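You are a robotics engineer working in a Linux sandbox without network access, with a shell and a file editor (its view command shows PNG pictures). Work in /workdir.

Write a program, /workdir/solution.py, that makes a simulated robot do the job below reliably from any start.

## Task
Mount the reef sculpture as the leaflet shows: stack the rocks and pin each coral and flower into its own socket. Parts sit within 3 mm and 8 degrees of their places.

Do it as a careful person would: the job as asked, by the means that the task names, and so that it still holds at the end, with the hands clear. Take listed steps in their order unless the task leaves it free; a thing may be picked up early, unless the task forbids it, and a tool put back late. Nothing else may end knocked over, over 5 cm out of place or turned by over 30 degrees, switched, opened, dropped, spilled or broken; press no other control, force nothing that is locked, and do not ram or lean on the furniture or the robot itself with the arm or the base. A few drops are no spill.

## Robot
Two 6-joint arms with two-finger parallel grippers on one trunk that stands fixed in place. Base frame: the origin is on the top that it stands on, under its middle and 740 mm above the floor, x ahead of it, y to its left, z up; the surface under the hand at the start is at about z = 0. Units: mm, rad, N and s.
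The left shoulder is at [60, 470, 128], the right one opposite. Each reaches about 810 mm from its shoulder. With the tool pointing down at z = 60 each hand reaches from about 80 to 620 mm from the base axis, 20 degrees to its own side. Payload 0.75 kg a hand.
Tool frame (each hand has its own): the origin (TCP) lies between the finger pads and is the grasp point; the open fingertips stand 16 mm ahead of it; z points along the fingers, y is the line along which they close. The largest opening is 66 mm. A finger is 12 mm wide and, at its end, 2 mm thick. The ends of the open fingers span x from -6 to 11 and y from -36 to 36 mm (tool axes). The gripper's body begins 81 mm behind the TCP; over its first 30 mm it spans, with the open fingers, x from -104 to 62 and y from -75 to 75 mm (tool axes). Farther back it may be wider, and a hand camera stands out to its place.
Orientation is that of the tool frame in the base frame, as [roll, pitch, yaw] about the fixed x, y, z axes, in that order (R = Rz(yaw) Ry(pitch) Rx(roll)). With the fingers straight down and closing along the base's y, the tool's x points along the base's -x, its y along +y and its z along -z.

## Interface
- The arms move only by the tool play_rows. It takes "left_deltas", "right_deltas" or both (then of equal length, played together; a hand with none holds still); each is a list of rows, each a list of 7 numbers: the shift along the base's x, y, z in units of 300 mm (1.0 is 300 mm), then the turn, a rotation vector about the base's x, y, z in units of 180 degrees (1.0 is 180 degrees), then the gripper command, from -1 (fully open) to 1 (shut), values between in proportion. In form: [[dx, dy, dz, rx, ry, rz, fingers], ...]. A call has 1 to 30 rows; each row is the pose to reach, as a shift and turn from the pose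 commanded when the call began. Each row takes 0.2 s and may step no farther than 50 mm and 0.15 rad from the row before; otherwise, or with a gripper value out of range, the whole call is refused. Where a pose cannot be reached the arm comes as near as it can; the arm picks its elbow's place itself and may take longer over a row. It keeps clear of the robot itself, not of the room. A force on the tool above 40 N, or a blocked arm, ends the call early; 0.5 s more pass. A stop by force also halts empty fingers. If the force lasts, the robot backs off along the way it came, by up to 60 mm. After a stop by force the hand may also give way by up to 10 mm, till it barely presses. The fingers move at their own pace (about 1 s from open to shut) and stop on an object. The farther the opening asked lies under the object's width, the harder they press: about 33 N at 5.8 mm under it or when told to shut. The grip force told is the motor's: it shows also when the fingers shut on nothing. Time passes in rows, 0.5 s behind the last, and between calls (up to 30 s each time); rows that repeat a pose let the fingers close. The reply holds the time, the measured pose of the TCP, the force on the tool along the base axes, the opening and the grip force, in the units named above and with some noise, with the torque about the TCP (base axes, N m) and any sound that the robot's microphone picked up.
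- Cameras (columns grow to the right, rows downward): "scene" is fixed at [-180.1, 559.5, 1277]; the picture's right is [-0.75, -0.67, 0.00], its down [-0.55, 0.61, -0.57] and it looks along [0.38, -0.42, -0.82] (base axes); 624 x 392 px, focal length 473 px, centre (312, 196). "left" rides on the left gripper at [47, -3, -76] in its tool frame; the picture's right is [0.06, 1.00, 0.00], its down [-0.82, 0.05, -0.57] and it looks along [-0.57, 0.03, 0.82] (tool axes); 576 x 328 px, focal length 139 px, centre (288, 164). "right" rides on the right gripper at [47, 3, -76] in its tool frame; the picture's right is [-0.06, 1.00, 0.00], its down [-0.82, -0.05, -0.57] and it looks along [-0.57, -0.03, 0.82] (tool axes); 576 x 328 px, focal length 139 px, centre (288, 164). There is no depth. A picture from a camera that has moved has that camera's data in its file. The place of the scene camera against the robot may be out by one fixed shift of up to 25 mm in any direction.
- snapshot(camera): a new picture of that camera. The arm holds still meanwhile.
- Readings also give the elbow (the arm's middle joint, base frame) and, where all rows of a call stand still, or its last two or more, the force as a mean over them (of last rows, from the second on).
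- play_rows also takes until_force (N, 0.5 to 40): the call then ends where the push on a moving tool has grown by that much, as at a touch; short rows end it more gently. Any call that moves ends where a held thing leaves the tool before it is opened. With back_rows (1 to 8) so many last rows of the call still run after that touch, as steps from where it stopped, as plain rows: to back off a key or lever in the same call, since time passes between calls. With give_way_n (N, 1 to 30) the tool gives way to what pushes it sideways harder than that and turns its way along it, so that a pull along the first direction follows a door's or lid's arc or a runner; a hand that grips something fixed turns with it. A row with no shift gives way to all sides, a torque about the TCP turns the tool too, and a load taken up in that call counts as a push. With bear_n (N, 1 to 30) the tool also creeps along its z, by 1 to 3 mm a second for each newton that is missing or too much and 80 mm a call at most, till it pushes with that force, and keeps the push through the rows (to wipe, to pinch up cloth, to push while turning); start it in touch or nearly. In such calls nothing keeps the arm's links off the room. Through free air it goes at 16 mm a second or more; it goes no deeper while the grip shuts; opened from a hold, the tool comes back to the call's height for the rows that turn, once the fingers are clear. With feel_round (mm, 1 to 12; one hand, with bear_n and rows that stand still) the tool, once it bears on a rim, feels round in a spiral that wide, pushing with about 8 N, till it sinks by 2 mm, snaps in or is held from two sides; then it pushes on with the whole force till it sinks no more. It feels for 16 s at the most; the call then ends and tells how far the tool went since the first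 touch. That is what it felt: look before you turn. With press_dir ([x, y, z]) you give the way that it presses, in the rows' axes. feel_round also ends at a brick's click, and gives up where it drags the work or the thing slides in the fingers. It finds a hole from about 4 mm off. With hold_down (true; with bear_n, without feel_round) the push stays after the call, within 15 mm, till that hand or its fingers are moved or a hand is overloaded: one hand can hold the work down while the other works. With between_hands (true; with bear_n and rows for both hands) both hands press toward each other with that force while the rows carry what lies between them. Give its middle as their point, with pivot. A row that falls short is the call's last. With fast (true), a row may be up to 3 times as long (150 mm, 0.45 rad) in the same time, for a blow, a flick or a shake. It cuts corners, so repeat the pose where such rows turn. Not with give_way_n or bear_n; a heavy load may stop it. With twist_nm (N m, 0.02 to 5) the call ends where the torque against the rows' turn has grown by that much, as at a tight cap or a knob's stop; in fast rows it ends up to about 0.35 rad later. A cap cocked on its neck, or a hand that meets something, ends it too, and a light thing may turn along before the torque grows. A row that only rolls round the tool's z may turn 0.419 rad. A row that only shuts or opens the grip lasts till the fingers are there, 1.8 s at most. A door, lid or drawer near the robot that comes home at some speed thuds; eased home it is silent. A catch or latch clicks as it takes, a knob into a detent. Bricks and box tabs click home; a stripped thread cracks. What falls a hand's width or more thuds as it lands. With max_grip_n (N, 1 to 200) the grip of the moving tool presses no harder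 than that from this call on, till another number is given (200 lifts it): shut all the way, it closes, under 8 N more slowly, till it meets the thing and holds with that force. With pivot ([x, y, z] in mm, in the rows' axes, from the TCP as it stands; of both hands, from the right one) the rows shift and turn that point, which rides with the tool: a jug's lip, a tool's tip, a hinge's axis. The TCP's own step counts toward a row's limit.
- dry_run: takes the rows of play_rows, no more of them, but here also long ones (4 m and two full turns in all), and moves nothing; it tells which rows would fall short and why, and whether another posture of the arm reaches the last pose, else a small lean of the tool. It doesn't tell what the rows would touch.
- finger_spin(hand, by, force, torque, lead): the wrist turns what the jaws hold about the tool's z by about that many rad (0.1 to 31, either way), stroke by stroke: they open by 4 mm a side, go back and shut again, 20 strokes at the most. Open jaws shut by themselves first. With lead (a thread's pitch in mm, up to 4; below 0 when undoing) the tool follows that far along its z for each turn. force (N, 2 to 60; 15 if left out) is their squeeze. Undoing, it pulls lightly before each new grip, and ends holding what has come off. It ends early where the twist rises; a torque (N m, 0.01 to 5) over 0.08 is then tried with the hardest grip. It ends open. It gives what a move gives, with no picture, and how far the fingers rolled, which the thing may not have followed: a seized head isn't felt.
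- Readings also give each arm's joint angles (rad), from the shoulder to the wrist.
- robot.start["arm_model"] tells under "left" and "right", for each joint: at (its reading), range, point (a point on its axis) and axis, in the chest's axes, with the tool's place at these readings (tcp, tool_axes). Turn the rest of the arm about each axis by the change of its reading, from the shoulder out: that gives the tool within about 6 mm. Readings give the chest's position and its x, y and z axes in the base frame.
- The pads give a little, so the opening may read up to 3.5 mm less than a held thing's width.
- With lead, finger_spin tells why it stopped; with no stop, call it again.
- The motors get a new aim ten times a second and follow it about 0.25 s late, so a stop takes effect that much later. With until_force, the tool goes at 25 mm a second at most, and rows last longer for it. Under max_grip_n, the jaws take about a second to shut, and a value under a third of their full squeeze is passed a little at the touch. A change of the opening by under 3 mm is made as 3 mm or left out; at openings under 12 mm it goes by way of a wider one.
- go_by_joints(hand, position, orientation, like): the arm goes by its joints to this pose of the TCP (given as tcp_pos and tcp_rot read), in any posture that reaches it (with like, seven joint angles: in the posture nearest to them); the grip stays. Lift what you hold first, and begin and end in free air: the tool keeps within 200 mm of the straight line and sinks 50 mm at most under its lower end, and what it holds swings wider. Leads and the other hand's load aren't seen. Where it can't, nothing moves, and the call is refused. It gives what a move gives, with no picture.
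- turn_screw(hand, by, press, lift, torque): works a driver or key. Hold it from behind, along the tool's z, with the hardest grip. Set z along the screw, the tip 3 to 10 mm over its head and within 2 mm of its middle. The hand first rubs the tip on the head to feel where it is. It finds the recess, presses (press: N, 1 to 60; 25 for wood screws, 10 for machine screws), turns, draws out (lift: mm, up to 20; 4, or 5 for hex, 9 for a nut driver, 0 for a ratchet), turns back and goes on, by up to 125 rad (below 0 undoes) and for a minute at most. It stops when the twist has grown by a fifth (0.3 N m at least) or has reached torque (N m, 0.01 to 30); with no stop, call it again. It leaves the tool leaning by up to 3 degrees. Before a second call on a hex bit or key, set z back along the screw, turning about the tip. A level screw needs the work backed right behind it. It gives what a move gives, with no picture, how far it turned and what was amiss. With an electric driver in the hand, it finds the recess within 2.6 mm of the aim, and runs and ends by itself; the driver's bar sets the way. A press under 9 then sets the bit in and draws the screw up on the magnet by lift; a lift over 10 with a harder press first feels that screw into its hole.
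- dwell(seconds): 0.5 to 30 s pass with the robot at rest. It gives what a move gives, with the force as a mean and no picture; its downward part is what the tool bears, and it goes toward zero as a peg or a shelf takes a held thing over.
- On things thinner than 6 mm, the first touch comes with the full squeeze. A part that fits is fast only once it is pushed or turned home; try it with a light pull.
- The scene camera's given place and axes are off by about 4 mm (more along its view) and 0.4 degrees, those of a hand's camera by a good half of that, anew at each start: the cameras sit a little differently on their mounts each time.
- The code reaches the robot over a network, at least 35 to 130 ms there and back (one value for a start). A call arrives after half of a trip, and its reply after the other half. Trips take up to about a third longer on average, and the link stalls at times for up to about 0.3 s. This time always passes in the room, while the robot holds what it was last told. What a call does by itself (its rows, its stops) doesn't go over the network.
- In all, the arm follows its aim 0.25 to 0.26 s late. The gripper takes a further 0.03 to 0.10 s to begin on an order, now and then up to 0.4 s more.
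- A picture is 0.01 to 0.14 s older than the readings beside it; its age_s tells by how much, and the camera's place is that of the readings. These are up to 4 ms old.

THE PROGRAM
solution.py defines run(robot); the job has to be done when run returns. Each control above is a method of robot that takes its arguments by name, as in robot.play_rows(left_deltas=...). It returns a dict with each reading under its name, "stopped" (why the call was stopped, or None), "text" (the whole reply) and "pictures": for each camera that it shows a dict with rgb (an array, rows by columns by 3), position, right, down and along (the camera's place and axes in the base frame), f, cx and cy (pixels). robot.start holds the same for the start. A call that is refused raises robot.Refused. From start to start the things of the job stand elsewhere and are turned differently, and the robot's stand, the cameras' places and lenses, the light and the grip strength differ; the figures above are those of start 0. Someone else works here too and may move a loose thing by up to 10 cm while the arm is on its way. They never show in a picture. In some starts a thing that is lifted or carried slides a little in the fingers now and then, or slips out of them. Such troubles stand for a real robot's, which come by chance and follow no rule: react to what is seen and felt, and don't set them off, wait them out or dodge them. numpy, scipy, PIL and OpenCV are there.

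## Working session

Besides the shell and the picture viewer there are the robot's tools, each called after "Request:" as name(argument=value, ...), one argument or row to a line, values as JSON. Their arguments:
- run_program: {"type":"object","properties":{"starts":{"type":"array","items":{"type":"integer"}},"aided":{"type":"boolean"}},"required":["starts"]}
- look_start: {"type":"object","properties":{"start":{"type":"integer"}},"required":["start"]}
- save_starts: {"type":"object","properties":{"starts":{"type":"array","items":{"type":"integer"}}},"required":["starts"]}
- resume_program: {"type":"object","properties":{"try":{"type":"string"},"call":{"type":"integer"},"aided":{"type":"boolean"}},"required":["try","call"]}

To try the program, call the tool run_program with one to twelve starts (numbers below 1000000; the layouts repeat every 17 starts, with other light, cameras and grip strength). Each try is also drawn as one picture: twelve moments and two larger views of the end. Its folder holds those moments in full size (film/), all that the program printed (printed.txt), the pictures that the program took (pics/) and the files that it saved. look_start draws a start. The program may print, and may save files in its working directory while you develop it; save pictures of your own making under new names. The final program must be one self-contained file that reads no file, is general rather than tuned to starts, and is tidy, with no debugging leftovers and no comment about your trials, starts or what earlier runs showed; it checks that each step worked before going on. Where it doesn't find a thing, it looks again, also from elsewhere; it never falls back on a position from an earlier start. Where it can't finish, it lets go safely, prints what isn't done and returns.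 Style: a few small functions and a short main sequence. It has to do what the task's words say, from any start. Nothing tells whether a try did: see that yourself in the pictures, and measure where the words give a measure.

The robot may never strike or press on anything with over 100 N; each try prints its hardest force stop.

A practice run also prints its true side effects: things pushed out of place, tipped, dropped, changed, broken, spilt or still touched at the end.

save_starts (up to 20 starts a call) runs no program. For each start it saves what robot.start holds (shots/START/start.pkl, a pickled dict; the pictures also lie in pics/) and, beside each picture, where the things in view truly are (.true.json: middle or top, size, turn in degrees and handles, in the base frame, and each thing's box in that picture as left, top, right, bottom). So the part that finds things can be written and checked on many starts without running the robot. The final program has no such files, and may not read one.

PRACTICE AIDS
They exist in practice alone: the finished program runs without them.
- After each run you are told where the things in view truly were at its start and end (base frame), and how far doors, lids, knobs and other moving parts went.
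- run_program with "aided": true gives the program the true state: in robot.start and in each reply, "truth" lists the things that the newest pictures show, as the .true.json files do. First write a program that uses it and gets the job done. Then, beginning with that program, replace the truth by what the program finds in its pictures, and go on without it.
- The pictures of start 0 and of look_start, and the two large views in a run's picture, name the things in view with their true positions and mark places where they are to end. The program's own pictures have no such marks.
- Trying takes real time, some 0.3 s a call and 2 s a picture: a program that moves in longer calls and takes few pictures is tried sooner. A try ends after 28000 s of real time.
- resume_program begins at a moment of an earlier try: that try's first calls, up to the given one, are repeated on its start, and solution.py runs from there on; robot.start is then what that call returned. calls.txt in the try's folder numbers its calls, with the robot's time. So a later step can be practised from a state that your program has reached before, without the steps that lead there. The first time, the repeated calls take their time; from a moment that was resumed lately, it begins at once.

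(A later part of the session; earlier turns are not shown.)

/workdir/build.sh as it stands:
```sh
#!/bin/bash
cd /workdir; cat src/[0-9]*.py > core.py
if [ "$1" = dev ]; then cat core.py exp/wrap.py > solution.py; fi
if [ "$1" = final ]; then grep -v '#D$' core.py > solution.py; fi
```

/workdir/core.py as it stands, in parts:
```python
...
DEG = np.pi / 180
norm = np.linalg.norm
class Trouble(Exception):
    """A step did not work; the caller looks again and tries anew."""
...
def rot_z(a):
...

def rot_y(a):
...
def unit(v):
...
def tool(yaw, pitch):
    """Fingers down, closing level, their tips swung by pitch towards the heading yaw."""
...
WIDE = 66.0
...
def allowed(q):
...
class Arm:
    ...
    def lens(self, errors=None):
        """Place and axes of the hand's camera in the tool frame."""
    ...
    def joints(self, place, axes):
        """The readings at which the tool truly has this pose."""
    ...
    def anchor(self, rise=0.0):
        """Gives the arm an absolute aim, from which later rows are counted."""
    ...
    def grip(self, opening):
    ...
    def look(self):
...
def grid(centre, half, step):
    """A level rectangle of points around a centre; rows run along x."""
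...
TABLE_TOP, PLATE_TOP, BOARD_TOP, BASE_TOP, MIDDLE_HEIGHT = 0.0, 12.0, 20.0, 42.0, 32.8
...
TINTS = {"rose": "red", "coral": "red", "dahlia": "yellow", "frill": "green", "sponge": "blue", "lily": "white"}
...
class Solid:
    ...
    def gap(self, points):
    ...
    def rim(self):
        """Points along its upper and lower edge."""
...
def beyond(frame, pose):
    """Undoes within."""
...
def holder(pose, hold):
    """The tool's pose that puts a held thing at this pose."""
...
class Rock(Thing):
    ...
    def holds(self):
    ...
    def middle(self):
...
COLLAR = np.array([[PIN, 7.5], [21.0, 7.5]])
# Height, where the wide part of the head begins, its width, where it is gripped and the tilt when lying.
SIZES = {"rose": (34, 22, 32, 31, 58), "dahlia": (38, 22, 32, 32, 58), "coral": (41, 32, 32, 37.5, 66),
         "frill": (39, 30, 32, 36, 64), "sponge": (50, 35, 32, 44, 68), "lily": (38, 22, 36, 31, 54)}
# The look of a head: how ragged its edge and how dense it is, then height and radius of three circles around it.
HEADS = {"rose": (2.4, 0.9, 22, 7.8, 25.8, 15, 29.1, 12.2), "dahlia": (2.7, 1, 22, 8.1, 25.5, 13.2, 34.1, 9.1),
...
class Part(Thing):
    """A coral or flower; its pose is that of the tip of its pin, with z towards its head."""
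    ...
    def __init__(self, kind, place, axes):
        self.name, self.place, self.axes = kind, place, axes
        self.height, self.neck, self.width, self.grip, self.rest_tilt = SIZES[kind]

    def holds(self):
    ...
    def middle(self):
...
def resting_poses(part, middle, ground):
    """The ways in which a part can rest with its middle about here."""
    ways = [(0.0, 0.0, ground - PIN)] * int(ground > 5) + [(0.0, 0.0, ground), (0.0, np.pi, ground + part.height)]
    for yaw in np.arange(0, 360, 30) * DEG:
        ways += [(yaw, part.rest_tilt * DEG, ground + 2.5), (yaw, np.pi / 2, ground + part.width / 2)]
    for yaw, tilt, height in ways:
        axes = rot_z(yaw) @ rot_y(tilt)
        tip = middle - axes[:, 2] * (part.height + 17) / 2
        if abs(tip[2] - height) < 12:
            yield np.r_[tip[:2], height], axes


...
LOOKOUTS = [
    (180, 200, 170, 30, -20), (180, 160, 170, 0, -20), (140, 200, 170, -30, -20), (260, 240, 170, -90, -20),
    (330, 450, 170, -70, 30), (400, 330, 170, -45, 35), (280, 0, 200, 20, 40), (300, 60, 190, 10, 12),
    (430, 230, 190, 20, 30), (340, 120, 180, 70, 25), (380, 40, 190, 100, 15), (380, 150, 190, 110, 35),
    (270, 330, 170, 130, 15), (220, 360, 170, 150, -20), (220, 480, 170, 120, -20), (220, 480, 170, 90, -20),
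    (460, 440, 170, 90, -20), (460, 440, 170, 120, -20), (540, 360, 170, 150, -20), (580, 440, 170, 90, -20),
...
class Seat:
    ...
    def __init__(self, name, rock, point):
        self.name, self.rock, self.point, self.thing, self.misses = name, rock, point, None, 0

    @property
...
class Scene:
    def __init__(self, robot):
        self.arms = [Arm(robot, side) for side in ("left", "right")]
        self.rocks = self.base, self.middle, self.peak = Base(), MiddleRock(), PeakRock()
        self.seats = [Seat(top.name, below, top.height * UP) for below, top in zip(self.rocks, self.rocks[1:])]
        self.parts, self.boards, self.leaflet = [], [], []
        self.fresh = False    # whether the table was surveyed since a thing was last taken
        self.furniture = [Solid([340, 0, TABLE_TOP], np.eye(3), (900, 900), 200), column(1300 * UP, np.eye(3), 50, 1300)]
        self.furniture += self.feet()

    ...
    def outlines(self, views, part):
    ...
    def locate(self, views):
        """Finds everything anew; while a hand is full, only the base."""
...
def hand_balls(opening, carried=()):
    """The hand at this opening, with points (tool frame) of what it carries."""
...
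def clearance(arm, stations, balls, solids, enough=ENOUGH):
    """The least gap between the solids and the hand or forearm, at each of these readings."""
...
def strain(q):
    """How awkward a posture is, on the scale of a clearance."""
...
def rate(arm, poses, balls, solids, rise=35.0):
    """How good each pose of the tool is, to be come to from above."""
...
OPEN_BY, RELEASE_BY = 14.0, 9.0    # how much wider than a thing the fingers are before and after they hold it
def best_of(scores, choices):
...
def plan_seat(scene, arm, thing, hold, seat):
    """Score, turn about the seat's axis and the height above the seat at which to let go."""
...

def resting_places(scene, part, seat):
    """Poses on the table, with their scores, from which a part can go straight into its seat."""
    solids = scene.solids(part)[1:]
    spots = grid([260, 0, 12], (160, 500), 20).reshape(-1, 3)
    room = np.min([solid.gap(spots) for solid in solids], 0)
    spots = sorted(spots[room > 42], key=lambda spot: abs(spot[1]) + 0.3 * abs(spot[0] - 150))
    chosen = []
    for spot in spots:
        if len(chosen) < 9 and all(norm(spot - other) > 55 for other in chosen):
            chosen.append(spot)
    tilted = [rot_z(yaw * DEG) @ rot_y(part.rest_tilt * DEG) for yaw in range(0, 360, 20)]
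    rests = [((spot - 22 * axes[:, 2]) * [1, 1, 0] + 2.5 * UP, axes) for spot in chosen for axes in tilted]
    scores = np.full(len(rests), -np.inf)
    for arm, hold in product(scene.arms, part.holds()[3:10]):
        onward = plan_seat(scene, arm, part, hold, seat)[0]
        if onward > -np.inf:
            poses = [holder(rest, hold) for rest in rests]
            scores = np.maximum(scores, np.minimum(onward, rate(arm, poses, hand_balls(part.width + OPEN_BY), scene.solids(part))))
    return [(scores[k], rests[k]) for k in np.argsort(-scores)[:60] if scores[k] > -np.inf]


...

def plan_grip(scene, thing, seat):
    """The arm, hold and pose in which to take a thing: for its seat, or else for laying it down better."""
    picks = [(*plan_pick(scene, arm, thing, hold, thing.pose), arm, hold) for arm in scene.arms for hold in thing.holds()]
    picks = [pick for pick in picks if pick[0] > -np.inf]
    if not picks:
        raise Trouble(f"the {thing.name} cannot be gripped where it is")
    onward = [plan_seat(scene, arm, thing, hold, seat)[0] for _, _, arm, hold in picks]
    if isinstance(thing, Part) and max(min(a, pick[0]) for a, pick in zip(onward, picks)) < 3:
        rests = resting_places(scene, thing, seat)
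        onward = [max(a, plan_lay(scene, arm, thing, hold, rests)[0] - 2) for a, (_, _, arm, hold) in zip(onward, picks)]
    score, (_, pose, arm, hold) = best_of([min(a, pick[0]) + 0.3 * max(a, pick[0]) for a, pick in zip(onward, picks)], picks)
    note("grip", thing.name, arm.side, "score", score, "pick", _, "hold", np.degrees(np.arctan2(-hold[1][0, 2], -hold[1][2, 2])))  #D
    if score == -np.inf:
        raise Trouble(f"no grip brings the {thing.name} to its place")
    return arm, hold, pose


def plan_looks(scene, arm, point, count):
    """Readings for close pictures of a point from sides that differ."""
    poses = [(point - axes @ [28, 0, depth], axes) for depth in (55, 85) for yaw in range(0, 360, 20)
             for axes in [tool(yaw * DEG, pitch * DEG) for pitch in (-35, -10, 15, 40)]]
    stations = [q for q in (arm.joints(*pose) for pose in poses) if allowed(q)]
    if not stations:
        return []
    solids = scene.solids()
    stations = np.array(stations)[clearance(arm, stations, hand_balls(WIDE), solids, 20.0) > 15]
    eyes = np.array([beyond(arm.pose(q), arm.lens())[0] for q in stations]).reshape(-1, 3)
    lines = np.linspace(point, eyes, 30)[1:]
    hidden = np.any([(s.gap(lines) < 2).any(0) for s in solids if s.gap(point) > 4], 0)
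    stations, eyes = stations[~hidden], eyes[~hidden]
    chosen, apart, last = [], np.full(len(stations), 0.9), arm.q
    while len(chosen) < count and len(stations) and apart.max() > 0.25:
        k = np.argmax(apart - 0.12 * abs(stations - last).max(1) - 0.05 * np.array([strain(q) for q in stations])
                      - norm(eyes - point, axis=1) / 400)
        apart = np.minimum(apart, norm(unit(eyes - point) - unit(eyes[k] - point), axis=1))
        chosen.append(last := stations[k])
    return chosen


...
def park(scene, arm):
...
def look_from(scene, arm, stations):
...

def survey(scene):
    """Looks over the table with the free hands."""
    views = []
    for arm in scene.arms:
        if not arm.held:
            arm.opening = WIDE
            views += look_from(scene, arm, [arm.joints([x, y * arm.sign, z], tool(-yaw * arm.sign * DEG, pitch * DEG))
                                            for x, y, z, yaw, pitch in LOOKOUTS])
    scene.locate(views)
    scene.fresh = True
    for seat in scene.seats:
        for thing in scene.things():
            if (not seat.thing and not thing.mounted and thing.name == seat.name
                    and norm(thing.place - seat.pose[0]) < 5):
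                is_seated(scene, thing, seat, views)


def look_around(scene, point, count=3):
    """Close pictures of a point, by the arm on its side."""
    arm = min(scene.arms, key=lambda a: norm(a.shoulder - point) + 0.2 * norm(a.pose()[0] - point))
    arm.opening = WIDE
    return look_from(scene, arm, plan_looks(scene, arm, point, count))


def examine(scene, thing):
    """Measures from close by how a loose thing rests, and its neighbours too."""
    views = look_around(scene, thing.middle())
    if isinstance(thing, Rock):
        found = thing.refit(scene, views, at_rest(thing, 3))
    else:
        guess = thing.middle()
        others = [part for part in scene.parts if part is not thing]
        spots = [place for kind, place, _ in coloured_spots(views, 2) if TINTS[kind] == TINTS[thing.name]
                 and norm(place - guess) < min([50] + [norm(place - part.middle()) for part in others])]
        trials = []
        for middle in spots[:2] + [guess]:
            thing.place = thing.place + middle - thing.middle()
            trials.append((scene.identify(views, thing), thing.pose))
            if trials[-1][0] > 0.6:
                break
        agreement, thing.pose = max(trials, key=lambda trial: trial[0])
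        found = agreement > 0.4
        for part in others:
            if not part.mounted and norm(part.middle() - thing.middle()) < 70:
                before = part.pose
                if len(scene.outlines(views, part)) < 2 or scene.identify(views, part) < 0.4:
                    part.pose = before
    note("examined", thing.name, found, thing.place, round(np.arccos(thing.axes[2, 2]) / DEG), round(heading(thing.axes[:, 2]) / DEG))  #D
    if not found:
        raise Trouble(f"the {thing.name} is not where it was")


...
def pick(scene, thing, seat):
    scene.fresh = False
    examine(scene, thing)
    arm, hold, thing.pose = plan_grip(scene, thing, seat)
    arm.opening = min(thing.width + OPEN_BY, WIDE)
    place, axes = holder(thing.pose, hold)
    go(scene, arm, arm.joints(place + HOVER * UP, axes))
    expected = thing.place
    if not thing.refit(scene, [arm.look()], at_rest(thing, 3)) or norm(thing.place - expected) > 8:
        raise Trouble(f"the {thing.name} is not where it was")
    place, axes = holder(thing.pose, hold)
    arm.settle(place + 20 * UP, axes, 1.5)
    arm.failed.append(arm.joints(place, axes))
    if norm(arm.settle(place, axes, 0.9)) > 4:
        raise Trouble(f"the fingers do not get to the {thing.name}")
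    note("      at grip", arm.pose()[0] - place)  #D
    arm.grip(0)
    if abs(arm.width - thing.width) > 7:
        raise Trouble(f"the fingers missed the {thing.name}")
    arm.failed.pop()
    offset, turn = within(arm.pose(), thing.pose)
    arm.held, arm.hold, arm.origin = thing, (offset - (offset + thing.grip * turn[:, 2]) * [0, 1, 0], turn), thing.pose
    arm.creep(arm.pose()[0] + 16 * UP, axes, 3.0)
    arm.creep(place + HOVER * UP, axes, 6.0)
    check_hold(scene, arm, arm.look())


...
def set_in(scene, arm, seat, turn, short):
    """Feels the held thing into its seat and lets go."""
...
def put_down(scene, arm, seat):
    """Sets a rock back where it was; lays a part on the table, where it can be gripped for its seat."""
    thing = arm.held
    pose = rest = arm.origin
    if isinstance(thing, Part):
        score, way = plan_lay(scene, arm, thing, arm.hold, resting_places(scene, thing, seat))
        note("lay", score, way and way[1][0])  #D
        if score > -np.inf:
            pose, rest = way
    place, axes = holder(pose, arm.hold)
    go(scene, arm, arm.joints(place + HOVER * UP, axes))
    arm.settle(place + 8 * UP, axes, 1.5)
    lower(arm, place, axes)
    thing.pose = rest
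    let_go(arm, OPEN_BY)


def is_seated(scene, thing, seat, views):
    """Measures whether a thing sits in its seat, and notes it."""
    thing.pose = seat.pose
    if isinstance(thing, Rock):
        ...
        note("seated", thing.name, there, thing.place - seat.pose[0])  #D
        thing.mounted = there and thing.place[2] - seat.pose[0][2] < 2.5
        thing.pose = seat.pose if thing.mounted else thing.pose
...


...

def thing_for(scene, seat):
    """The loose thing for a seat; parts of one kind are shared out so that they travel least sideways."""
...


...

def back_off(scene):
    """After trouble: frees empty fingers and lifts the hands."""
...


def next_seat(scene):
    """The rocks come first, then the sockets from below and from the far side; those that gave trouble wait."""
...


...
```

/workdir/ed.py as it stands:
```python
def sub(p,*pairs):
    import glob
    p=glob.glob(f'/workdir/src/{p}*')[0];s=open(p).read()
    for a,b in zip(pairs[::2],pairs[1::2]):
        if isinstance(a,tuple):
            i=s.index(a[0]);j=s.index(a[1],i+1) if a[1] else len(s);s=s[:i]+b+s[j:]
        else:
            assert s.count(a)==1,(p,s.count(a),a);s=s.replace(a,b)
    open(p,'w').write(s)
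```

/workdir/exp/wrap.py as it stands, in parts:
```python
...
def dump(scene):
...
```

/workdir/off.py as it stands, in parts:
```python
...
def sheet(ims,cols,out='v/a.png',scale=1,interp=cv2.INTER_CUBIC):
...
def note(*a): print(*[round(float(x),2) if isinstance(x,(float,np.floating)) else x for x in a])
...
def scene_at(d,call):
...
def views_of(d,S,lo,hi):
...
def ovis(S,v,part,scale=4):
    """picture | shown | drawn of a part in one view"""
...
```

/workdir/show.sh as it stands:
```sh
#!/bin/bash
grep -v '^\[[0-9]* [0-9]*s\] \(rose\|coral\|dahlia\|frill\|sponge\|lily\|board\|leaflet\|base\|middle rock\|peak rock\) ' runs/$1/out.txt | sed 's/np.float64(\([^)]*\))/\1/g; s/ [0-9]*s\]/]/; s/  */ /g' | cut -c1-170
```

View /workdir/start0/pics/000_scene.png

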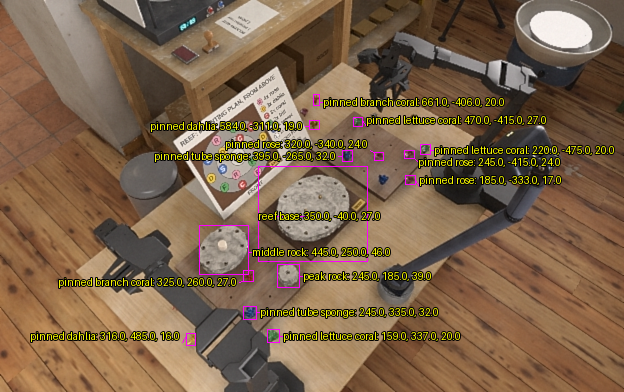

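```bash
cd /workdir && export OMP_NUM_THREADS=1 OPENBLAS_NUM_THREADS=1 && python - <<'EOF'
from ed import sub
sub('60',('def resting_places(','def plan_grip('),'''def laid(part, spot, yaw, tilt):
    """The pose of a part that touches the table at this tilt, its neck over a spot."""
    axes = rot_z(yaw * DEG) @ rot_y(tilt * DEG)
    lowest = min(solid.rim()[:, 2].min() for solid in Part(part.name, np.zeros(3), axes).solids())
    return np.r_[(spot - part.neck * axes[:, 2])[:2], TABLE_TOP - lowest], axes


def resting_places(scene, part, seat):
    """Scores, spots and headings on the table from which a part can go straight into its seat."""
    solids = scene.solids(part)
    spots = grid([260, 0, 12], (160, 500), 20).reshape(-1, 3)
    room = np.min([solid.gap(spots) for solid in solids[1:]], 0)
    chosen = []
    for spot in sorted(spots[room > 45], key=lambda spot: abs(spot[1]) + 0.3 * abs(spot[0] - 150)):
        if len(chosen) < 9 and all(norm(spot - other) > 55 for other in chosen):
            chosen.append(spot)
    rests = list(product(chosen, range(0, 360, 20)))
    grips = [(plan_seat(scene, arm, part, hold, seat)[0], arm, hold) for arm in scene.arms for hold in part.holds()[3:10]]
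    scores = np.full(len(rests), np.inf)
    for tilt in part.rest_tilts:
        poses, best = [laid(part, *rest, tilt) for rest in rests], np.full(len(rests), -np.inf)
        for onward, arm, hold in grips:
            if onward > -np.inf:
                taking = rate(arm, [holder(pose, hold) for pose in poses], hand_balls(part.width + OPEN_BY), solids)
                best = np.maximum(best, np.minimum(onward, taking))
        scores = np.minimum(scores, best if tilt == part.rest_tilts[0] else np.maximum(best, scores - 4))
    return [(scores[k], rests[k]) for k in np.argsort(-scores)[:60] if scores[k] > -np.inf]


def plan_lay(scene, arm, part, hold, rests):
    """Score and pose in which to let go of a part."""
    if not rests:
        return -np.inf, None
    ways = list(product(rests, (part.rest_tilts[0], 80, 100)))
    poses = [laid(part, *rest, tilt) for (_, rest), tilt in ways]
    onward = [score - 0.03 * (tilt - part.rest_tilts[0]) for (score, _), tilt in ways]
    laying = rate(arm, [holder(pose, hold) for pose in poses], hand_balls(part.width + OPEN_BY), scene.solids(part))
    return best_of(np.minimum(laying, onward) + 0.2 * np.maximum(laying, onward) - 1, poses)


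''',
'''        onward = [max(a, plan_lay(scene, arm, thing, hold, rests)[0] - 2) for a, (_, _, arm, hold) in zip(onward, picks)]
''','''        onward = [max(a, plan_lay(scene, arm, thing, hold, rests)[0] - 2 - 2 * seat.lays)
                  for a, (_, _, arm, hold) in zip(onward, picks)]
''',
('def plan_looks(',None),'''def plan_looks(scene, arm, thing, count):
    """Readings for close pictures of a thing from sides that differ."""
    point = thing.middle()
    poses = [(point - axes @ [28, 0, depth], axes) for depth in (55, 85) for yaw in range(0, 360, 20)
             for axes in [tool(yaw * DEG, pitch * DEG) for pitch in (-35, -10, 15, 40, 60)]]
    stations = [q for q in (arm.joints(*pose) for pose in poses) if allowed(q)]
    if not stations:
        return []
    stations = np.array(stations)[clearance(arm, stations, hand_balls(WIDE), scene.solids(), 20.0) > 15]
    eyes = np.array([beyond(arm.pose(q), arm.lens())[0] for q in stations]).reshape(-1, 3)
    lines = np.linspace(point, eyes, 30)[1:]
    hidden = np.any([(s.gap(lines) < 2).any(0) for s in scene.solids(thing) if s.gap(point) > 4], 0)
    stations, eyes = stations[~hidden], eyes[~hidden]
    sides = unit(eyes - point)
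    merit = -0.05 * np.array([strain(q) for q in stations]) - norm(eyes - point, axis=1) / 400
    merit -= 0.4 * sides[:, 2] * isinstance(thing, Part)
    chosen, apart, last = [], np.full(len(stations), 0.9), arm.q
    while len(chosen) < count and len(stations) and apart.max() > 0.25:
        k = np.argmax(np.where(apart > 0.25, merit + apart - 0.12 * abs(stations - last).max(1), -np.inf))
        apart = np.minimum(apart, norm(sides - sides[k], axis=1))
        chosen.append(last := stations[k])
    return chosen
''')
sub('40','''# Height, where the wide part of the head begins, its width, where it is gripped and the tilt when lying.
SIZES = {"rose": (34, 22, 32, 31, 58), "dahlia": (38, 22, 32, 32, 58), "coral": (41, 32, 32, 37.5, 66),
         "frill": (39, 30, 32, 36, 64), "sponge": (50, 35, 32, 44, 68), "lily": (38, 22, 36, 31, 54)}
''','''# Height, where the wide part of the head begins, its width, where it is gripped and the tilts at which it can lie.
SIZES = {"rose": (34, 22, 32, 31, (58, 90)), "dahlia": (38, 22, 32, 32, (58, 90)), "coral": (41, 32, 32, 37.5, (66,)),
         "frill": (39, 30, 32, 36, (64,)), "sponge": (50, 35, 32, 44, (68, 90)), "lily": (38, 22, 36, 31, (54, 90))}
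''','self.grip, self.rest_tilt = SIZES','self.grip, self.rest_tilts = SIZES',
'''    for yaw in np.arange(0, 360, 30) * DEG:
        ways += [(yaw, part.rest_tilt * DEG, ground + 2.5), (yaw, np.pi / 2, ground + part.width / 2)]
''','''    for yaw, tilt in product(range(0, 360, 30), part.rest_tilts):
        ways.append((yaw * DEG, tilt * DEG, ground + (part.width / 2 if tilt == 90 else 2.5)))
''')
sub('50','''        self.name, self.rock, self.point, self.thing, self.misses = name, rock, point, None, 0
''','''        self.name, self.rock, self.point = name, rock, point
        self.thing = self.chosen = None    # what sits in it, and what was last taken for it
        self.misses = self.lays = 0
''','''        self.fresh = False ''','''        self.surveys = 0
        self.fresh = False ''')
sub('70',('def survey(','    scene.locate(views)'),'''def lookouts(scene, arm):
    """Readings from which to look over an arm's half of the table; they shift from one survey to the next."""
    n = scene.surveys
    for x, y, z, yaw, pitch in LOOKOUTS:
        usual, shifted = (arm.joints([x + k * np.cos(2.4 * n), y * arm.sign + k * np.sin(2.4 * n), z],
                                     tool((k / 2 * np.sin(1.7 * n) - yaw * arm.sign) * DEG, pitch * DEG)) for k in (0, 30))
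        free = n and allowed(shifted) and strain(shifted) < 3 and clearance(arm, [shifted], hand_balls(WIDE), scene.solids(), 20.0) >= 20
        yield shifted if free else usual


def survey(scene):
    """Looks over the table with the free hands."""
    views = []
    for arm in scene.arms:
        if not arm.held:
            arm.opening = WIDE
            views += look_from(scene, arm, list(lookouts(scene, arm)))
    scene.surveys += 1
''',
('def look_around(','def examine('),'''def look_around(scene, thing, count=3):
    """Close pictures of a thing, by the arm on its side as far as it can take them."""
    point, views = thing.middle(), []
    for arm in sorted(scene.arms, key=lambda a: norm(a.shoulder - point) + 0.2 * norm(a.pose()[0] - point)):
        if len(views) < 2:
            arm.opening = WIDE
            views += look_from(scene, arm, plan_looks(scene, arm, thing, count - len(views)))
    return views


''','views = look_around(scene, thing.middle())','views = look_around(scene, thing)',
('    pose = rest = arm.origin','    place, axes = holder(pose, arm.hold)'),'''    pose = arm.origin
    if isinstance(thing, Part):
        score, way = plan_lay(scene, arm, thing, arm.hold, resting_places(scene, thing, seat))
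        note("lay", score, way and way[0], way and way[1][:, 2])  #D
        pose = way if score > -np.inf else pose
    seat.lays += 1
''','    thing.pose = rest\n','    thing.pose = pose\n',
'thing.place[2] - seat.pose[0][2] < 2.5','thing.place[2] - seat.pose[0][2] < 3',
'''    scene.fresh = False
    examine''','''    scene.fresh, seat.chosen = False, thing
    examine''')
sub('90',('def thing_for(','def back_off('),'''def share_out(scene, kind):
    """Pairs the free seats and the loose parts of one kind, so that these travel least sideways."""
    seats = [seat for seat in scene.seats if seat.name == kind and not seat.thing]
    parts = [part for part in scene.parts if part.name == kind and not part.mounted]
    cost = [[(seat.pose[0][1] - part.place[1]) ** 2 - 1e7 * (seat.chosen is part)
             + 1e5 * astray(scene, part) * norm(seat.pose[0] - part.place) for part in parts] for seat in seats]
    return [(seats[i], parts[j]) for i, j in zip(*linear_sum_assignment(np.reshape(cost, (len(seats), len(parts)))))]


def astray(scene, part):
    """Whether a loose part lies on the sculpture, in the way of others."""
    return any(rock.solids()[0].gap(part.middle()) < 30 and part.middle()[2] > rock.place[2] for rock in scene.rocks)


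def next_job(scene):
    """A seat and its thing.  Rocks first, then the sockets from below and from the far side; what gave trouble waits."""
    for seat, rock in zip(scene.seats, scene.rocks[1:]):
        if not seat.thing:
            return seat, rock
    jobs = [job for kind in TINTS for job in share_out(scene, kind)]
    if not jobs:
        raise Trouble("a part is not in sight")
    return min(jobs, key=lambda job: (job[0].misses // 3, not astray(scene, job[1]), job[0].chosen is not job[1],
                                      scene.rocks.index(job[0].rock), -job[0].point[0]))


def deliver(scene, arm, seat, regrip):
    """Mounts the held thing, or puts it down for a better grip."""
    thing = arm.held
    score, way = plan_seat(scene, arm, thing, arm.hold, seat)
    note("seat plan", score, way)  #D
    if score < -8 or regrip:
        return put_down(scene, arm, seat)
    set_in(scene, arm, seat, *way)
    if not (isinstance(thing, Part) and is_seated(scene, thing, seat, [arm.look()])
            or is_seated(scene, thing, seat, look_around(scene, thing))):
        raise Trouble(f"the {thing.name} does not sit right")


def inspect(scene):
    """Looks the finished sculpture over from close by."""
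    views = []
    for seat in reversed(scene.seats[2:]):
        if sum(outline.range < 160 for outline in scene.outlines(views, seat.thing)) < 2:
            views += look_around(scene, seat.thing, 2)
    faults = [seat.name for seat in scene.seats[2:] if not is_seated(scene, seat.thing, seat, views)]
    if faults:
        raise Trouble(f"out of place: {', '.join(faults)}")


''',('def next_seat(',None),'''def finish(scene, seat):
    """Puts down what is still held, parks the arms and tells what is not done."""
    for arm in scene.arms:
        with suppress(Trouble, arm.robot.Refused):
            if arm.held:
                put_down(scene, arm, seat)
    for arm in scene.arms * 2:
        with suppress(Trouble, arm.robot.Refused):
            park(scene, arm)
    missing = [seat.name for seat in scene.seats if not seat.thing] + ["corals and flowers"] * (not scene.leaflet)
    print("Not mounted: " + ", ".join(missing) if missing else "The sculpture is mounted.")


def run(robot):
    scene = Scene(robot)
    for arm in scene.arms:
        arm.anchor()
    lost, seat, misses, patience = True, None, 0, PATIENCE
    while patience > 0:
        try:
            if lost:
                back_off(scene)
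                survey(scene)
                lost = False
            dump(scene)  #D
            full = [arm for arm in scene.arms if arm.held]
            if full:
                deliver(scene, full[0], seat, regrip=misses > 1)
            elif all(seat.thing for seat in scene.seats):
                inspect(scene)
                break
            else:
                (seat, thing), misses = next_job(scene), 0
                note("=====", seat.name, seat.rock.name, seat.point)  #D
                patience -= seat.lays > 1
                pick(scene, thing, seat)
        except (Trouble, robot.Refused) as trouble:
            note("TROUBLE", trouble)  #D
            dump(scene)  #D
            lost, misses, patience = True, misses + 1, patience - 1
            if seat:
                seat.misses += 1
    finish(scene, seat)
    robot.snapshot(camera="scene")  #D
''','''def share_out(''','''PATIENCE = 8    # how many steps may go wrong


def share_out(''')
EOF
./build.sh dev && python -c "
import core" && python - <<'EOF'
from off import *
S=scene_at('011_start7',588)
for a in S.arms: a.failed=[]
arm=S.arms[0];print(arm.held.name)
seat=[s for s in S.seats if s.name=='dahlia' and not s.thing][0]
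t=time.time();R=resting_places(S,arm.held,seat);print(time.time()-t,[(round(s,1),r[0][:2],r[1]) for s,r in R[:5]])
t=time.time();print(plan_lay(S,arm,arm.held,arm.hold,R),time.time()-t)
arm.held=None
print([(s.name,p.place) for s,p in [next_job(S)]])
for p in S.parts[:17:3]:
    a=S.arms[int(p.place[1]<0)];L=plan_looks(S,a,p,3);print(p.name,p.place,[np.round(unit(beyond(a.pose(q),a.lens())[0]-p.middle()),2) for q in L])
for n in (1,2,3):
    S.surveys=n;a=S.arms[0];L=list(lookouts(S,a));S.surveys=0;print(sum(abs(x-y).max()>1e-6 for x,y in zip(L,lookouts(S,a))))
EOF
```

```text
dahlia
1.9533226490020752 [(np.float64(5.8), array([140.,  80.]), 280), (np.float64(5.6), array([100.,  40.]), 20), (np.float64(5.5), array([140.,  80.]), 140), (np.float64(5.4), array([140.,   0.]), 40), (np.float64(5.4), array([100.,  40.]), 60)]
(np.float64(4.526242929168987), (array([156.6 ,  66.07,  22.36]), array([[ 0.13, -0.64, -0.75],
       [-0.11, -0.77,  0.63],
       [-0.98,  0.  , -0.17]]))) 0.06192970275878906
[('dahlia', array([305.52, 444.44,  71.73]))]
rose [433.47  -4.81  28.59] [array([ 0.44, -0.82,  0.36]), array([-0.39, -0.62,  0.68]), array([-0.68,  0.28,  0.68])]
coral [ 401.42 -129.28   28.4 ] [array([-0.72, -0.23,  0.66]), array([-0.35,  0.67,  0.66]), array([ 0.36, -0.26,  0.9 ])]
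coral [321.68 260.89   6.56] [array([ 0.46, -0.01,  0.89]), array([-0.87, -0.33,  0.38]), array([-0.15, -0.91,  0.38])]
sponge [ 591.38 -424.39   -0.48] [array([-0.69,  0.29,  0.66]), array([-0.44,  0.82,  0.36]), array([0.23, 0.33, 0.92])]
frill [ 319.05 -539.61   -0.04] [array([-0.75,  0.03,  0.66]), array([-0.49, -0.79,  0.36]), array([ 0.44, -0.82,  0.36])]
lily [ 394.62 -527.25   -0.67] [array([-0.37,  0.17,  0.92]), array([-0.13,  0.92,  0.36]), array([0.73, 0.57, 0.36])]
23
24
24
```

Request:
run_program(
  starts=[4,7,2,1],
  aided=true,
)

```text
start 4: the program ran to its end; ended at 2135 s after 1516 calls; force stops 0; side effects: none; picture: runs/014_start4/film.png
truly, at the start (base frame, mm): reef base middle [350.0, 60.0, 27.0], turned -90.0 degrees; middle rock middle [445.0, 350.0, 46.0], turned -84.0 degrees; peak rock middle [245.0, 285.0, 39.0], turned -90.0 degrees; pinned rose middle [245.0, -315.0, 24.0], turned -121.0 degrees; pinned tube sponge middle [161.0, 382.0, 25.0], turned 33.0 degrees; pinned dahlia middle [406.0, -453.0, 19.0], turned -152.0 degrees; pinned branch coral middle [485.0, 506.0, 20.0], turned -7.0 degrees; pinned lettuce coral middle [641.0, -427.0, 20.0], turned -154.0 degrees; pinned rose middle [91.0, -340.0, 17.0], turned 165.0 degrees; pinned tube sponge middle [395.0, -165.0, 32.0], turned 67.0 degrees; pinned dahlia middle [297.0, 546.0, 19.0], turned 63.0 degrees; pinned lettuce coral middle [245.0, 360.0, 27.0], turned 98.0 degrees; pinned branch coral middle [504.0, -77.0, 20.0], turned -89.0 degrees; pinned lettuce coral middle [320.0, -315.0, 27.0], turned 20.0 degrees; pinned rose middle [98.0, -277.0, 17.0], turned -136.0 degrees; pinned branch coral middle [502.0, 181.0, 20.0], turned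 143.0 degrees
truly, at the end (base frame, mm): reef base middle [350.0, 60.0, 27.0], turned -90.0 degrees; middle rock middle [350.0, 60.0, 68.0], turned -91.0 degrees; peak rock middle [350.0, 60.0, 94.0], turned -92.0 degrees; pinned rose middle [436.0, 94.0, 46.0], turned 55.0 degrees; pinned tube sponge middle [403.0, 150.0, 54.0], turned 102.0 degrees; pinned dahlia middle [350.0, -51.0, 48.0], turned -134.0 degrees; pinned branch coral middle [264.0, 94.0, 49.0], turned -86.0 degrees; pinned lettuce coral middle [305.0, 25.0, 82.0], turned -126.0 degrees; pinned rose middle [265.0, 26.0, 46.0], turned -106.0 degrees; pinned tube sponge middle [351.0, 124.0, 87.0], turned 55.0 degrees; pinned dahlia middle [350.0, 171.0, 48.0], turned -27.0 degrees; pinned lettuce coral middle [297.0, 149.0, 49.0], turned 80.0 degrees; pinned branch coral middle [403.0, -30.0, 49.0], turned -69.0 degrees; pinned lettuce coral middle [435.0, 26.0, 49.0], turned -21.0 degrees; pinned rose middle [307.0, 97.0, 79.0], turned 14.0 degrees; pinned branch coral middle [393.0, 23.0, 82.0], turned 123.0 degrees
[1514 2126s]    dropped
[1514 2126s] TROUBLE a part is not in sight
Not mounted: lily

start 7: the program ran to its end; ended at 2209 s after 1527 calls; force stops 0; side effects: none; picture: runs/014_start7/film.png
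truly, at the start (base frame, mm): reef base middle [350.0, -40.0, 27.0], turned -90.0 degrees; middle rock middle [445.0, 250.0, 46.0], turned -84.0 degrees; peak rock middle [245.0, 185.0, 39.0], turned -90.0 degrees; pinned rose middle [201.0, -536.0, 17.0], turned 56.0 degrees; pinned tube sponge middle [171.0, 302.0, 25.0], turned 102.0 degrees; pinned dahlia middle [395.0, -340.0, 26.0], turned 114.0 degrees; pinned branch coral middle [325.0, 260.0, 27.0], turned -43.0 degrees; pinned lettuce coral middle [470.0, -415.0, 27.0], turned -58.0 degrees; pinned rose middle [616.0, -312.0, 17.0], turned -21.0 degrees; pinned tube sponge middle [591.0, -425.0, 25.0], turned -48.0 degrees; pinned dahlia middle [309.0, 444.0, 19.0], turned 9.0 degrees; pinned lettuce coral middle [245.0, 260.0, 27.0], turned 98.0 degrees; pinned branch coral middle [395.0, -415.0, 27.0], turned 161.0 degrees; pinned lettuce coral middle [319.0, -540.0, 20.0], turned 111.0 degrees; pinned rose middle [245.0, -340.0, 24.0], turned -168.0 degrees; pinned branch coral middle [280.0, 460.0, 10.0], turned 39.0 degrees
truly, at the end (base frame, mm): reef base middle [350.0, -40.0, 27.0], turned -90.0 degrees; middle rock middle [350.0, -40.0, 68.0], turned -91.0 degrees; peak rock middle [349.0, -40.0, 94.0], turned -91.0 degrees; pinned rose middle [348.0, -104.0, 79.0], turned -24.0 degrees; pinned tube sponge middle [403.0, 50.0, 54.0], turned 13.0 degrees; pinned dahlia middle [394.0, -5.0, 81.0], turned 133.0 degrees; pinned branch coral middle [393.0, -77.0, 82.0], turned -15.0 degrees; pinned lettuce coral middle [435.0, -75.0, 49.0], turned 43.0 degrees; pinned rose middle [307.0, -4.0, 79.0], turned -50.0 degrees; pinned tube sponge middle [297.0, -130.0, 54.0], turned -94.0 degrees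; pinned dahlia middle [350.0, 71.0, 48.0], turned 26.0 degrees; pinned lettuce coral middle [297.0, 49.0, 49.0], turned 38.0 degrees; pinned branch coral middle [403.0, -130.0, 49.0], turned -149.0 degrees; pinned lettuce coral middle [305.0, -75.0, 82.0], turned -139.0 degrees; pinned rose middle [264.0, -74.0, 46.0], turned 173.0 degrees; pinned branch coral middle [264.0, -6.0, 49.0], turned -155.0 degrees
[1525 2201s] base [0.2] [348.1 -39.6  43.4] [0.1 0.  0.3]
[1525 2201s] TROUBLE a part is not in sight
Not mounted: lily

start 2: the program ran to its end; ended at 341 s after 242 calls; force stops 0; side effects: none; picture: runs/014_start2/film.png
truly, at the start (base frame, mm): reef base middle [350.0, -40.0, 27.0], turned -90.0 degrees; middle rock middle [445.0, 250.0, 46.0], turned -84.0 degrees; peak rock middle [245.0, 185.0, 39.0], turned -90.0 degrees; pinned rose middle [264.0, -552.0, 17.0], turned 178.0 degrees; pinned tube sponge middle [157.0, 372.0, 25.0], turned -156.0 degrees; pinned dahlia middle [395.0, -340.0, 26.0], turned 114.0 degrees; pinned branch coral middle [305.0, 472.0, 20.0], turned -121.0 degrees; pinned lettuce coral middle [470.0, -415.0, 27.0], turned -58.0 degrees; pinned rose middle [536.0, -542.0, 17.0], turned -75.0 degrees; pinned tube sponge middle [585.0, -369.0, 25.0], turned 126.0 degrees; pinned dahlia middle [215.0, 436.0, 19.0], turned 109.0 degrees; pinned lettuce coral middle [245.0, 260.0, 27.0], turned 98.0 degrees; pinned branch coral middle [328.0, -515.0, 20.0], turned 94.0 degrees; pinned lettuce coral middle [201.0, -512.0, 20.0], turned 136.0 degrees; pinned rose middle [440.0, -548.0, 17.0], turned -142.0 degrees; pinned branch coral middle [398.0, 400.0, 10.0], turned 171.0 degrees
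truly, at the end (base frame, mm): reef base middle [350.0, -40.0, 27.0], turned -90.0 degrees; middle rock middle [350.0, -40.0, 68.0], turned -89.0 degrees; peak rock middle [350.0, -40.0, 94.0], turned -90.0 degrees; pinned rose middle [264.0, -552.0, 17.0], turned 178.0 degrees; pinned tube sponge middle [157.0, 372.0, 25.0], turned -156.0 degrees; pinned dahlia middle [395.0, -340.0, 26.0], turned 114.0 degrees; pinned branch coral middle [305.0, 472.0, 20.0], turned -121.0 degrees; pinned lettuce coral middle [470.0, -415.0, 27.0], turned -58.0 degrees; pinned rose middle [436.0, -6.0, 46.0], turned -56.0 degrees; pinned tube sponge middle [585.0, -369.0, 25.0], turned 126.0 degrees; pinned dahlia middle [215.0, 436.0, 19.0], turned 109.0 degrees; pinned lettuce coral middle [245.0, 260.0, 27.0], turned 98.0 degrees; pinned branch coral middle [328.0, -515.0, 20.0], turned 94.0 degrees; pinned lettuce coral middle [201.0, -512.0, 20.0], turned 136.0 degrees; pinned rose middle [440.0, -548.0, 17.0], turned -142.0 degrees; pinned branch coral middle [398.0, 400.0, 10.0], turned 171.0 degrees
[238 336s] TROUBLE row 1 steps farther than a row can; nothing moved
[239 336s] TROUBLE row 1 steps farther than a row can; nothing moved
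Not mounted: rose, coral, sponge, frill, dahlia, dahlia, coral, sponge, frill, frill, rose, rose, sponge, coral, dahlia, lily

start 1: the program ran to its end; ended at 2108 s after 1595 calls; force stops 0; side effects: none; picture: runs/014_start1/film.png
truly, at the start (base frame, mm): reef base middle [350.0, -40.0, 27.0], turned -90.0 degrees; middle rock middle [445.0, 250.0, 46.0], turned -84.0 degrees; peak rock middle [245.0, 185.0, 39.0], turned -90.0 degrees; pinned rose middle [245.0, -415.0, 24.0], turned -121.0 degrees; pinned dahlia middle [488.0, -549.0, 19.0], turned -77.0 degrees; pinned branch coral middle [673.0, 212.0, 20.0], turned 112.0 degrees; pinned lettuce coral middle [248.0, -473.0, 20.0], turned -75.0 degrees; pinned rose middle [320.0, -340.0, 24.0], turned -27.0 degrees; pinned tube sponge middle [609.0, -448.0, 25.0], turned 142.0 degrees; pinned dahlia middle [415.0, 390.0, 19.0], turned -166.0 degrees; pinned lettuce coral middle [245.0, 260.0, 27.0], turned 98.0 degrees; pinned branch coral middle [316.0, -509.0, 20.0], turned -176.0 degrees; pinned lettuce coral middle [122.0, -350.0, 20.0], turned 167.0 degrees; pinned rose middle [245.0, -340.0, 24.0], turned -168.0 degrees; pinned dahlia middle [470.0, -340.0, 26.0], turned -105.0 degrees; pinned tube sponge middle [245.0, -265.0, 32.0], turned 145.0 degrees
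truly, at the end (base frame, mm): reef base middle [350.0, -40.0, 27.0], turned -90.0 degrees; middle rock middle [350.0, -41.0, 68.0], turned -89.0 degrees; peak rock middle [351.0, -40.0, 94.0], turned -90.0 degrees; pinned rose middle [351.0, -104.0, 79.0], turned -60.0 degrees; pinned tube sponge middle [403.0, 50.0, 54.0], turned -167.0 degrees; pinned dahlia middle [350.0, -151.0, 48.0], turned -17.0 degrees; pinned branch coral middle [394.0, -76.0, 82.0], turned 112.0 degrees; pinned lettuce coral middle [307.0, -77.0, 82.0], turned 75.0 degrees; pinned rose middle [436.0, -5.0, 46.0], turned -46.0 degrees; pinned tube sponge middle [297.0, -130.0, 54.0], turned -179.0 degrees; pinned dahlia middle [350.0, 71.0, 48.0], turned 24.0 degrees; pinned lettuce coral middle [297.0, 50.0, 49.0], turned 57.0 degrees; pinned branch coral middle [403.0, -130.0, 49.0], turned -116.0 degrees; pinned lettuce coral middle [436.0, -74.0, 49.0], turned 65.0 degrees; pinned rose middle [264.0, -74.0, 46.0], turned -139.0 degrees; pinned branch coral middle [264.0, -6.0, 49.0], turned 125.0 degrees
[1593 2100s]    dropped
[1593 2100s] TROUBLE a part is not in sight
Not mounted: lily
```

```bash
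cd /workdir; for s in 4 7 1; do echo "== $s"; grep -n 'TROUBLE\|lay \|short' runs/014_start$s/out.txt | cut -c1-150; grep -c '      over' runs/014_start$s/out.txt; grep '      over' runs/014_start$s/out.txt | grep -vc '(0, 0)'; done; echo; ./show.sh 014_start2 | tail -22
```

```text
== 4
60:[200 293s] lay 5.95 [90.7 56.2  2.5] [ 0.4 -0.7  0.5]
141:[350 547s] TROUBLE the place of the sponge is not where it was
429:[916 1413s] TROUBLE the left arm was stopped: stopped in row 4 (left hand): the held thing left the tool; the commanded pose is now the measured o
433:[1016 1530s] TROUBLE a part is not in sight
441:[1114 1647s] TROUBLE a part is not in sight
448:[1219 1783s] TROUBLE the lily is not where it was
452:[1318 1896s] TROUBLE a part is not in sight
460:[1416 2011s] TROUBLE a part is not in sight
466:[1514 2126s] TROUBLE a part is not in sight
19
0
== 7
166:[399 614s] lay 4.62 [190.8  58.8  22.4] [-0.5 -0.9 -0.2]
212:[489 770s] TROUBLE the sponge is not where it was
371:[841 1321s] TROUBLE the place of the sponge is not where it was
451:[1035 1612s] TROUBLE the lily does not sit right
455:[1133 1727s] TROUBLE a part is not in sight
461:[1231 1845s] TROUBLE a part is not in sight
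465:[1329 1965s] TROUBLE a part is not in sight
473:[1427 2083s] TROUBLE a part is not in sight
475:[1525 2201s] TROUBLE a part is not in sight
19
0
== 1
113:[332 450s] TROUBLE the frill does not go in
454:[1005 1441s] TROUBLE the lily does not sit right
456:[1103 1548s] TROUBLE a part is not in sight
458:[1201 1659s] TROUBLE a part is not in sight
460:[1299 1769s] TROUBLE a part is not in sight
462:[1397 1880s] TROUBLE a part is not in sight
464:[1495 1990s] TROUBLE a part is not in sight
468:[1593 2100s] TROUBLE a part is not in sight
29
7

[211] fit rose 0.92 [ 0.7 -0. -0.3] [-0.4 -0.9 -0. ]
[211] hold [ 0.6 0.1 -0.3] [ 0.4 -0.9 -0.1] 32.2
[211] seat 4 [0. 0. 0.4]
[211] ring [0.5 0. 0.4]
[216] over (0, 0) [-0.1 -0.6 0.5] then [1.2 0.8 8.7]
[218] in [0.8 0.8 0.2]
[222] fit rose 0.88 [-0. 0.3 1.8] [-0. 0. 0.]
[222] seated rose True [-0. 0.3 1.8]
[222] ===== frill base [ 85.6 -34.3 -13. ]
[228] frill [(0.82, 0)]
[228] examined frill True [ 191.1 -515. -0.5] 0 -80
[228] grip frill right score 6.74 pick 4.91 hold 30.0
[231] fit frill 0.92 [-0.6 -0.6 0. ] [-0. -0. 0.]
[232] TROUBLE row 1 steps farther than a row can; nothing moved
[233] TROUBLE row 1 steps farther than a row can; nothing moved
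[234] TROUBLE row 1 steps farther than a row can; nothing moved
[235] TROUBLE row 1 steps farther than a row can; nothing moved
[236] TROUBLE row 1 steps farther than a row can; nothing moved
[237] TROUBLE row 1 steps farther than a row can; nothing moved
[238] TROUBLE row 1 steps farther than a row can; nothing moved
[239] TROUBLE row 1 steps farther than a row can; nothing moved
Not mounted: rose, coral, sponge, frill, dahlia, dahlia, coral, sponge, frill, frill, rose, rose, sponge, coral, dahlia, lily
```

```bash
cd /workdir && for s in 4 7 1; do echo "== $s"; n=$(grep -n '===== lily' runs/014_start$s/out.txt | head -1 | cut -d: -f1); tail -n +$n runs/014_start$s/out.txt | sed 's/np.float64(\([^)]*\))/\1/g; s/ [0-9]*s\]/]/; s/  */ /g' | cut -c1-150 | head -32; done
```

```text
== 4
[871] ===== lily peak rock [ 0. 0. -13.]
[877] lily [(0.74, 0), (0.65, 54), (0.65, 54), (0.62, 54)]
[877] examined lily True [ 316.3 -163.3 6.7] 0 -23
[877] grip lily left score 9.51 pick 7.29 hold 36.0
[880] fit lily 0.73 [-3.5 2.4 -0. ] [0. 0. 0.]
[887] at grip [-0.4 -0.1 0.2]
[891] fit lily 0.54 [-0.8 -1.5 4.4] [-0.1 1.5 0. ]
[891] hold [-1.7 0.2 4.5] [ 0.1 1.5 -0.1] 37.1
[891] seat plan 4.22 (5.410520681182422, 6.0)
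[893] fit lily 0.31 [-2.8 0.1 3.9] [ 0.5 3.6 -0. ]
[893] hold not seen
[893] seat 1 [ 0.5 0.8 -0. ]
[893] ring [ 0.4 0.9 -0. ]
[897] fit lily 0.41 [-2.1 0.2 4.8] [ 0.5 2.9 -0. ]
[897] hold [-1.2 1.8 4.7] [-0.4 2.9 0.3] 37.1
[897] seat 1 [ 0.3 0.8 -0. ]
[897] ring [ 0.2 0.8 -0. ]
[906] over (0, 0) [ 1. -1.5 4.8] then [ 1.9 -3. 20.2]
[909] fit lily 0.42 [-1.9 1.2 2.3] [ 0.6 3.9 -0. ]
[909] hold [-0.3 2.2 2.3] [-0.4 3.9 0.4] 36.8
[916] TROUBLE the left arm was stopped: stopped in row 4 (left hand): the held thing left the tool; the commanded pose is now the measured one
[1016] base [0.2] [346.4 63.1 42.3] [-0.5 -0.1 0. ]
[1016] lily [323.4 126.4 44.4] 0 0 0.0
[1016] dropped
[1016] TROUBLE a part is not in sight
[1114] base [0.2] [346.1 63.4 42.8] [-0.4 0.1 0.1]
[1114] lily [320.5 126. 48. ] 0 0 0.0
[1114] dropped
[1114] lily [313.6 177.7 14.6] 0 0 0.0
[1114] dropped
[1114] lily [368.7 170.8 79.8] 180 -72 0.07
[1114] dropped
== 7
[984] ===== lily peak rock [ 0. 0. -13.]
[990] lily [(0.79, 0), (0.48, 54), (0.48, 54), (0.48, 54)]
[990] examined lily True [ 394.1 -527.9 -0.4] 0 155
[990] grip lily right score 9.11 pick 7.07 hold 30.0
[993] fit lily 0.73 [ 1. -0.2 0. ] [-0. 0. -0.]
[1002] at grip [0.3 0. 1.4]
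[1006] fit lily 0.66 [-1.1 0.3 0.6] [ 0.7 2.1 -0. ]
[1006] hold [-0.5 1. 0.6] [-0.7 2.1 0.4] 36.2
[1006] seat plan 7.18 (1.0471975511965976, 0.0)
[1008] fit lily 0.63 [-0.3 0.1 -1.8] [ 0.1 0.1 -0. ]
[1008] hold [-0.3 -0.2 -1.8] [-0.1 0.1 0. ] 36.2
[1008] seat 1 [-1. 1.5 0. ]
[1008] ring [-1. 1.5 0. ]
[1014] fit lily 0.73 [ 1.4 -0.2 -0.8] [ 0. -2.5 0. ]
[1014] hold [ 0.8 1.2 -0.8] [ 0. -2.5 0. ] 36.2
[1014] seat 1 [-0.7 1.6 0.1]
[1014] ring [-0.6 1.6 0.1]
[1023] over (0, 0) [-0.8 0.4 -1.5] then [1.6 0.2 5.7]
[1025] in [1.4 0.2 0.9]
[1029] fit lily 0.39 [-0. -0. -0.1] [-0. 0. -0.]
[1029] seated lily False [-0. -0. -0.1]
[1035] fit lily 0.39 [-0.1 0.3 6.1] [0.2 0.1 0. ]
[1035] seated lily False [-0.1 0.2 6.1]
[1035] TROUBLE the lily does not sit right
[1133] base [0.2] [349.1 -39. 40.9] [ 0. 0.3 -0.2]
[1133] lily [536.6 570. -29.8] 0 0 0.0
[1133] dropped
[1133] TROUBLE a part is not in sight
[1231] base [0.2] [348. -39.3 42.3] [ 0.4 0.2 -0.1]
[1231] lily [164.6 315.1 -29.3] 0 0 0.0
[1231] dropped
[1231] lily [402.3 26.4 44.8] 54 11 0.08
== 1
[961] ===== lily peak rock [ 0. 0. -13.]
[967] lily [(0.65, 0), (0.45, 54), (0.44, 54), (0.44, 54)]
[967] examined lily True [ 626.6 -535.1 -0.2] 0 -135
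[967] grip lily right score 9.33 pick 7.54 hold 30.0
[969] fit lily 0.8 [-0. 0.1 -0. ] [ 0. 0. -0.]
[976] at grip [-0.2 0.3 -0.8]
[980] fit lily 0.73 [1.1 0.2 0.7] [ 0.2 -0.3 -0. ]
[980] hold [1.2 0. 0.7] [-0.2 -0.3 0.1] 36.6
[980] seat plan 6.17 (1.0471975511965976, 0.0)
[982] fit lily 0.66 [ 0.6 -0.2 -1.2] [-0.2 -1.1 -0. ]
[982] hold [ 0.4 0.4 -1.1] [ 0.1 -1.1 -0.1] 36.6
[982] seat 1 [ 0.4 -0.9 -0. ]
[982] ring [ 0.4 -1. -0. ]
[986] fit lily 0.71 [ 0.8 -0.3 0.3] [-0.1 -1.2 0. ]
[986] hold [0.7 0.5 0.3] [ 0.1 -1.2 -0.1] 36.6
[986] seat 1 [ 0.6 -1.1 -0. ]
[986] ring [ 0.6 -1.2 -0. ]
[993] over (0, 0) [-0.4 -0.2 -0.6] then [0.3 1.2 6.5]
[995] in [0.5 1.5 0.6]
[999] fit lily 0.23 [-0. 0. 0.1] [ 0. 0. -0.]
[999] seated lily False [-0. 0. 0.1]
[1005] fit lily 0.38 [-0.1 0.1 5.7] [ 0.2 0.1 -0. ]
[1005] seated lily False [-0.1 0. 5.7]
[1005] TROUBLE the lily does not sit right
[1103] base [0.2] [356.7 -40.3 43.2] [ 0.3 0.3 -0.4]
[1103] TROUBLE a part is not in sight
[1201] base [0.2] [356.7 -40.1 42.1] [ 0.3 -0.1 -0.1]
[1201] TROUBLE a part is not in sight
[1299] base [0.19] [357.5 -40. 42.4] [ 0.4 0. -0.2]
[1299] TROUBLE a part is not in sight
[1397] base [0.2] [357. -39.8 43.6] [-0.2 0.2 -0.2]
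[1397] TROUBLE a part is not in sight
```

```bash
cd /workdir && export OMP_NUM_THREADS=1 OPENBLAS_NUM_THREADS=1 && cat > t12.py <<'EOF'
from off import *
core.note=lambda *a:0
ims=[]
for d,c0,lo,hi in (('014_start7',1006,1026,1035),('014_start1',980,996,1005)):
    S=scene_at(d,c0);arm=[a for a in S.arms if a.held][0];p=arm.held;arm.held=None;p.pose=S.seats[-1].pose if S.seats[-1].name=='lily' else [s for s in S.seats if s.name=='lily'][0].pose
    V=views_of(d,S,lo,hi)
    k=[i for i in (ovis(S,v,p,2.6) for v in V.values()) if i is not None][:4];ims+=k+[np.zeros((9,9,3))]*(4-len(k))
d='014_start4';S=scene_at(d,891);arm=[a for a in S.arms if a.held][0];p=arm.held;V=views_of(d,S,872,916)
for k,v in V.items():
    p.pose=arm.origin if k<885 else beyond(v.tool,arm.hold)
    i=ovis(S,v,p,2.6);print(k,i is not None)
    if i is not None: ims.append(i)
sheet(ims,4)
EOF
python t12.py
```

```text
873 True
875 True
877 True
880 True
891 True
893 True
897 True
907 True
909 True
```

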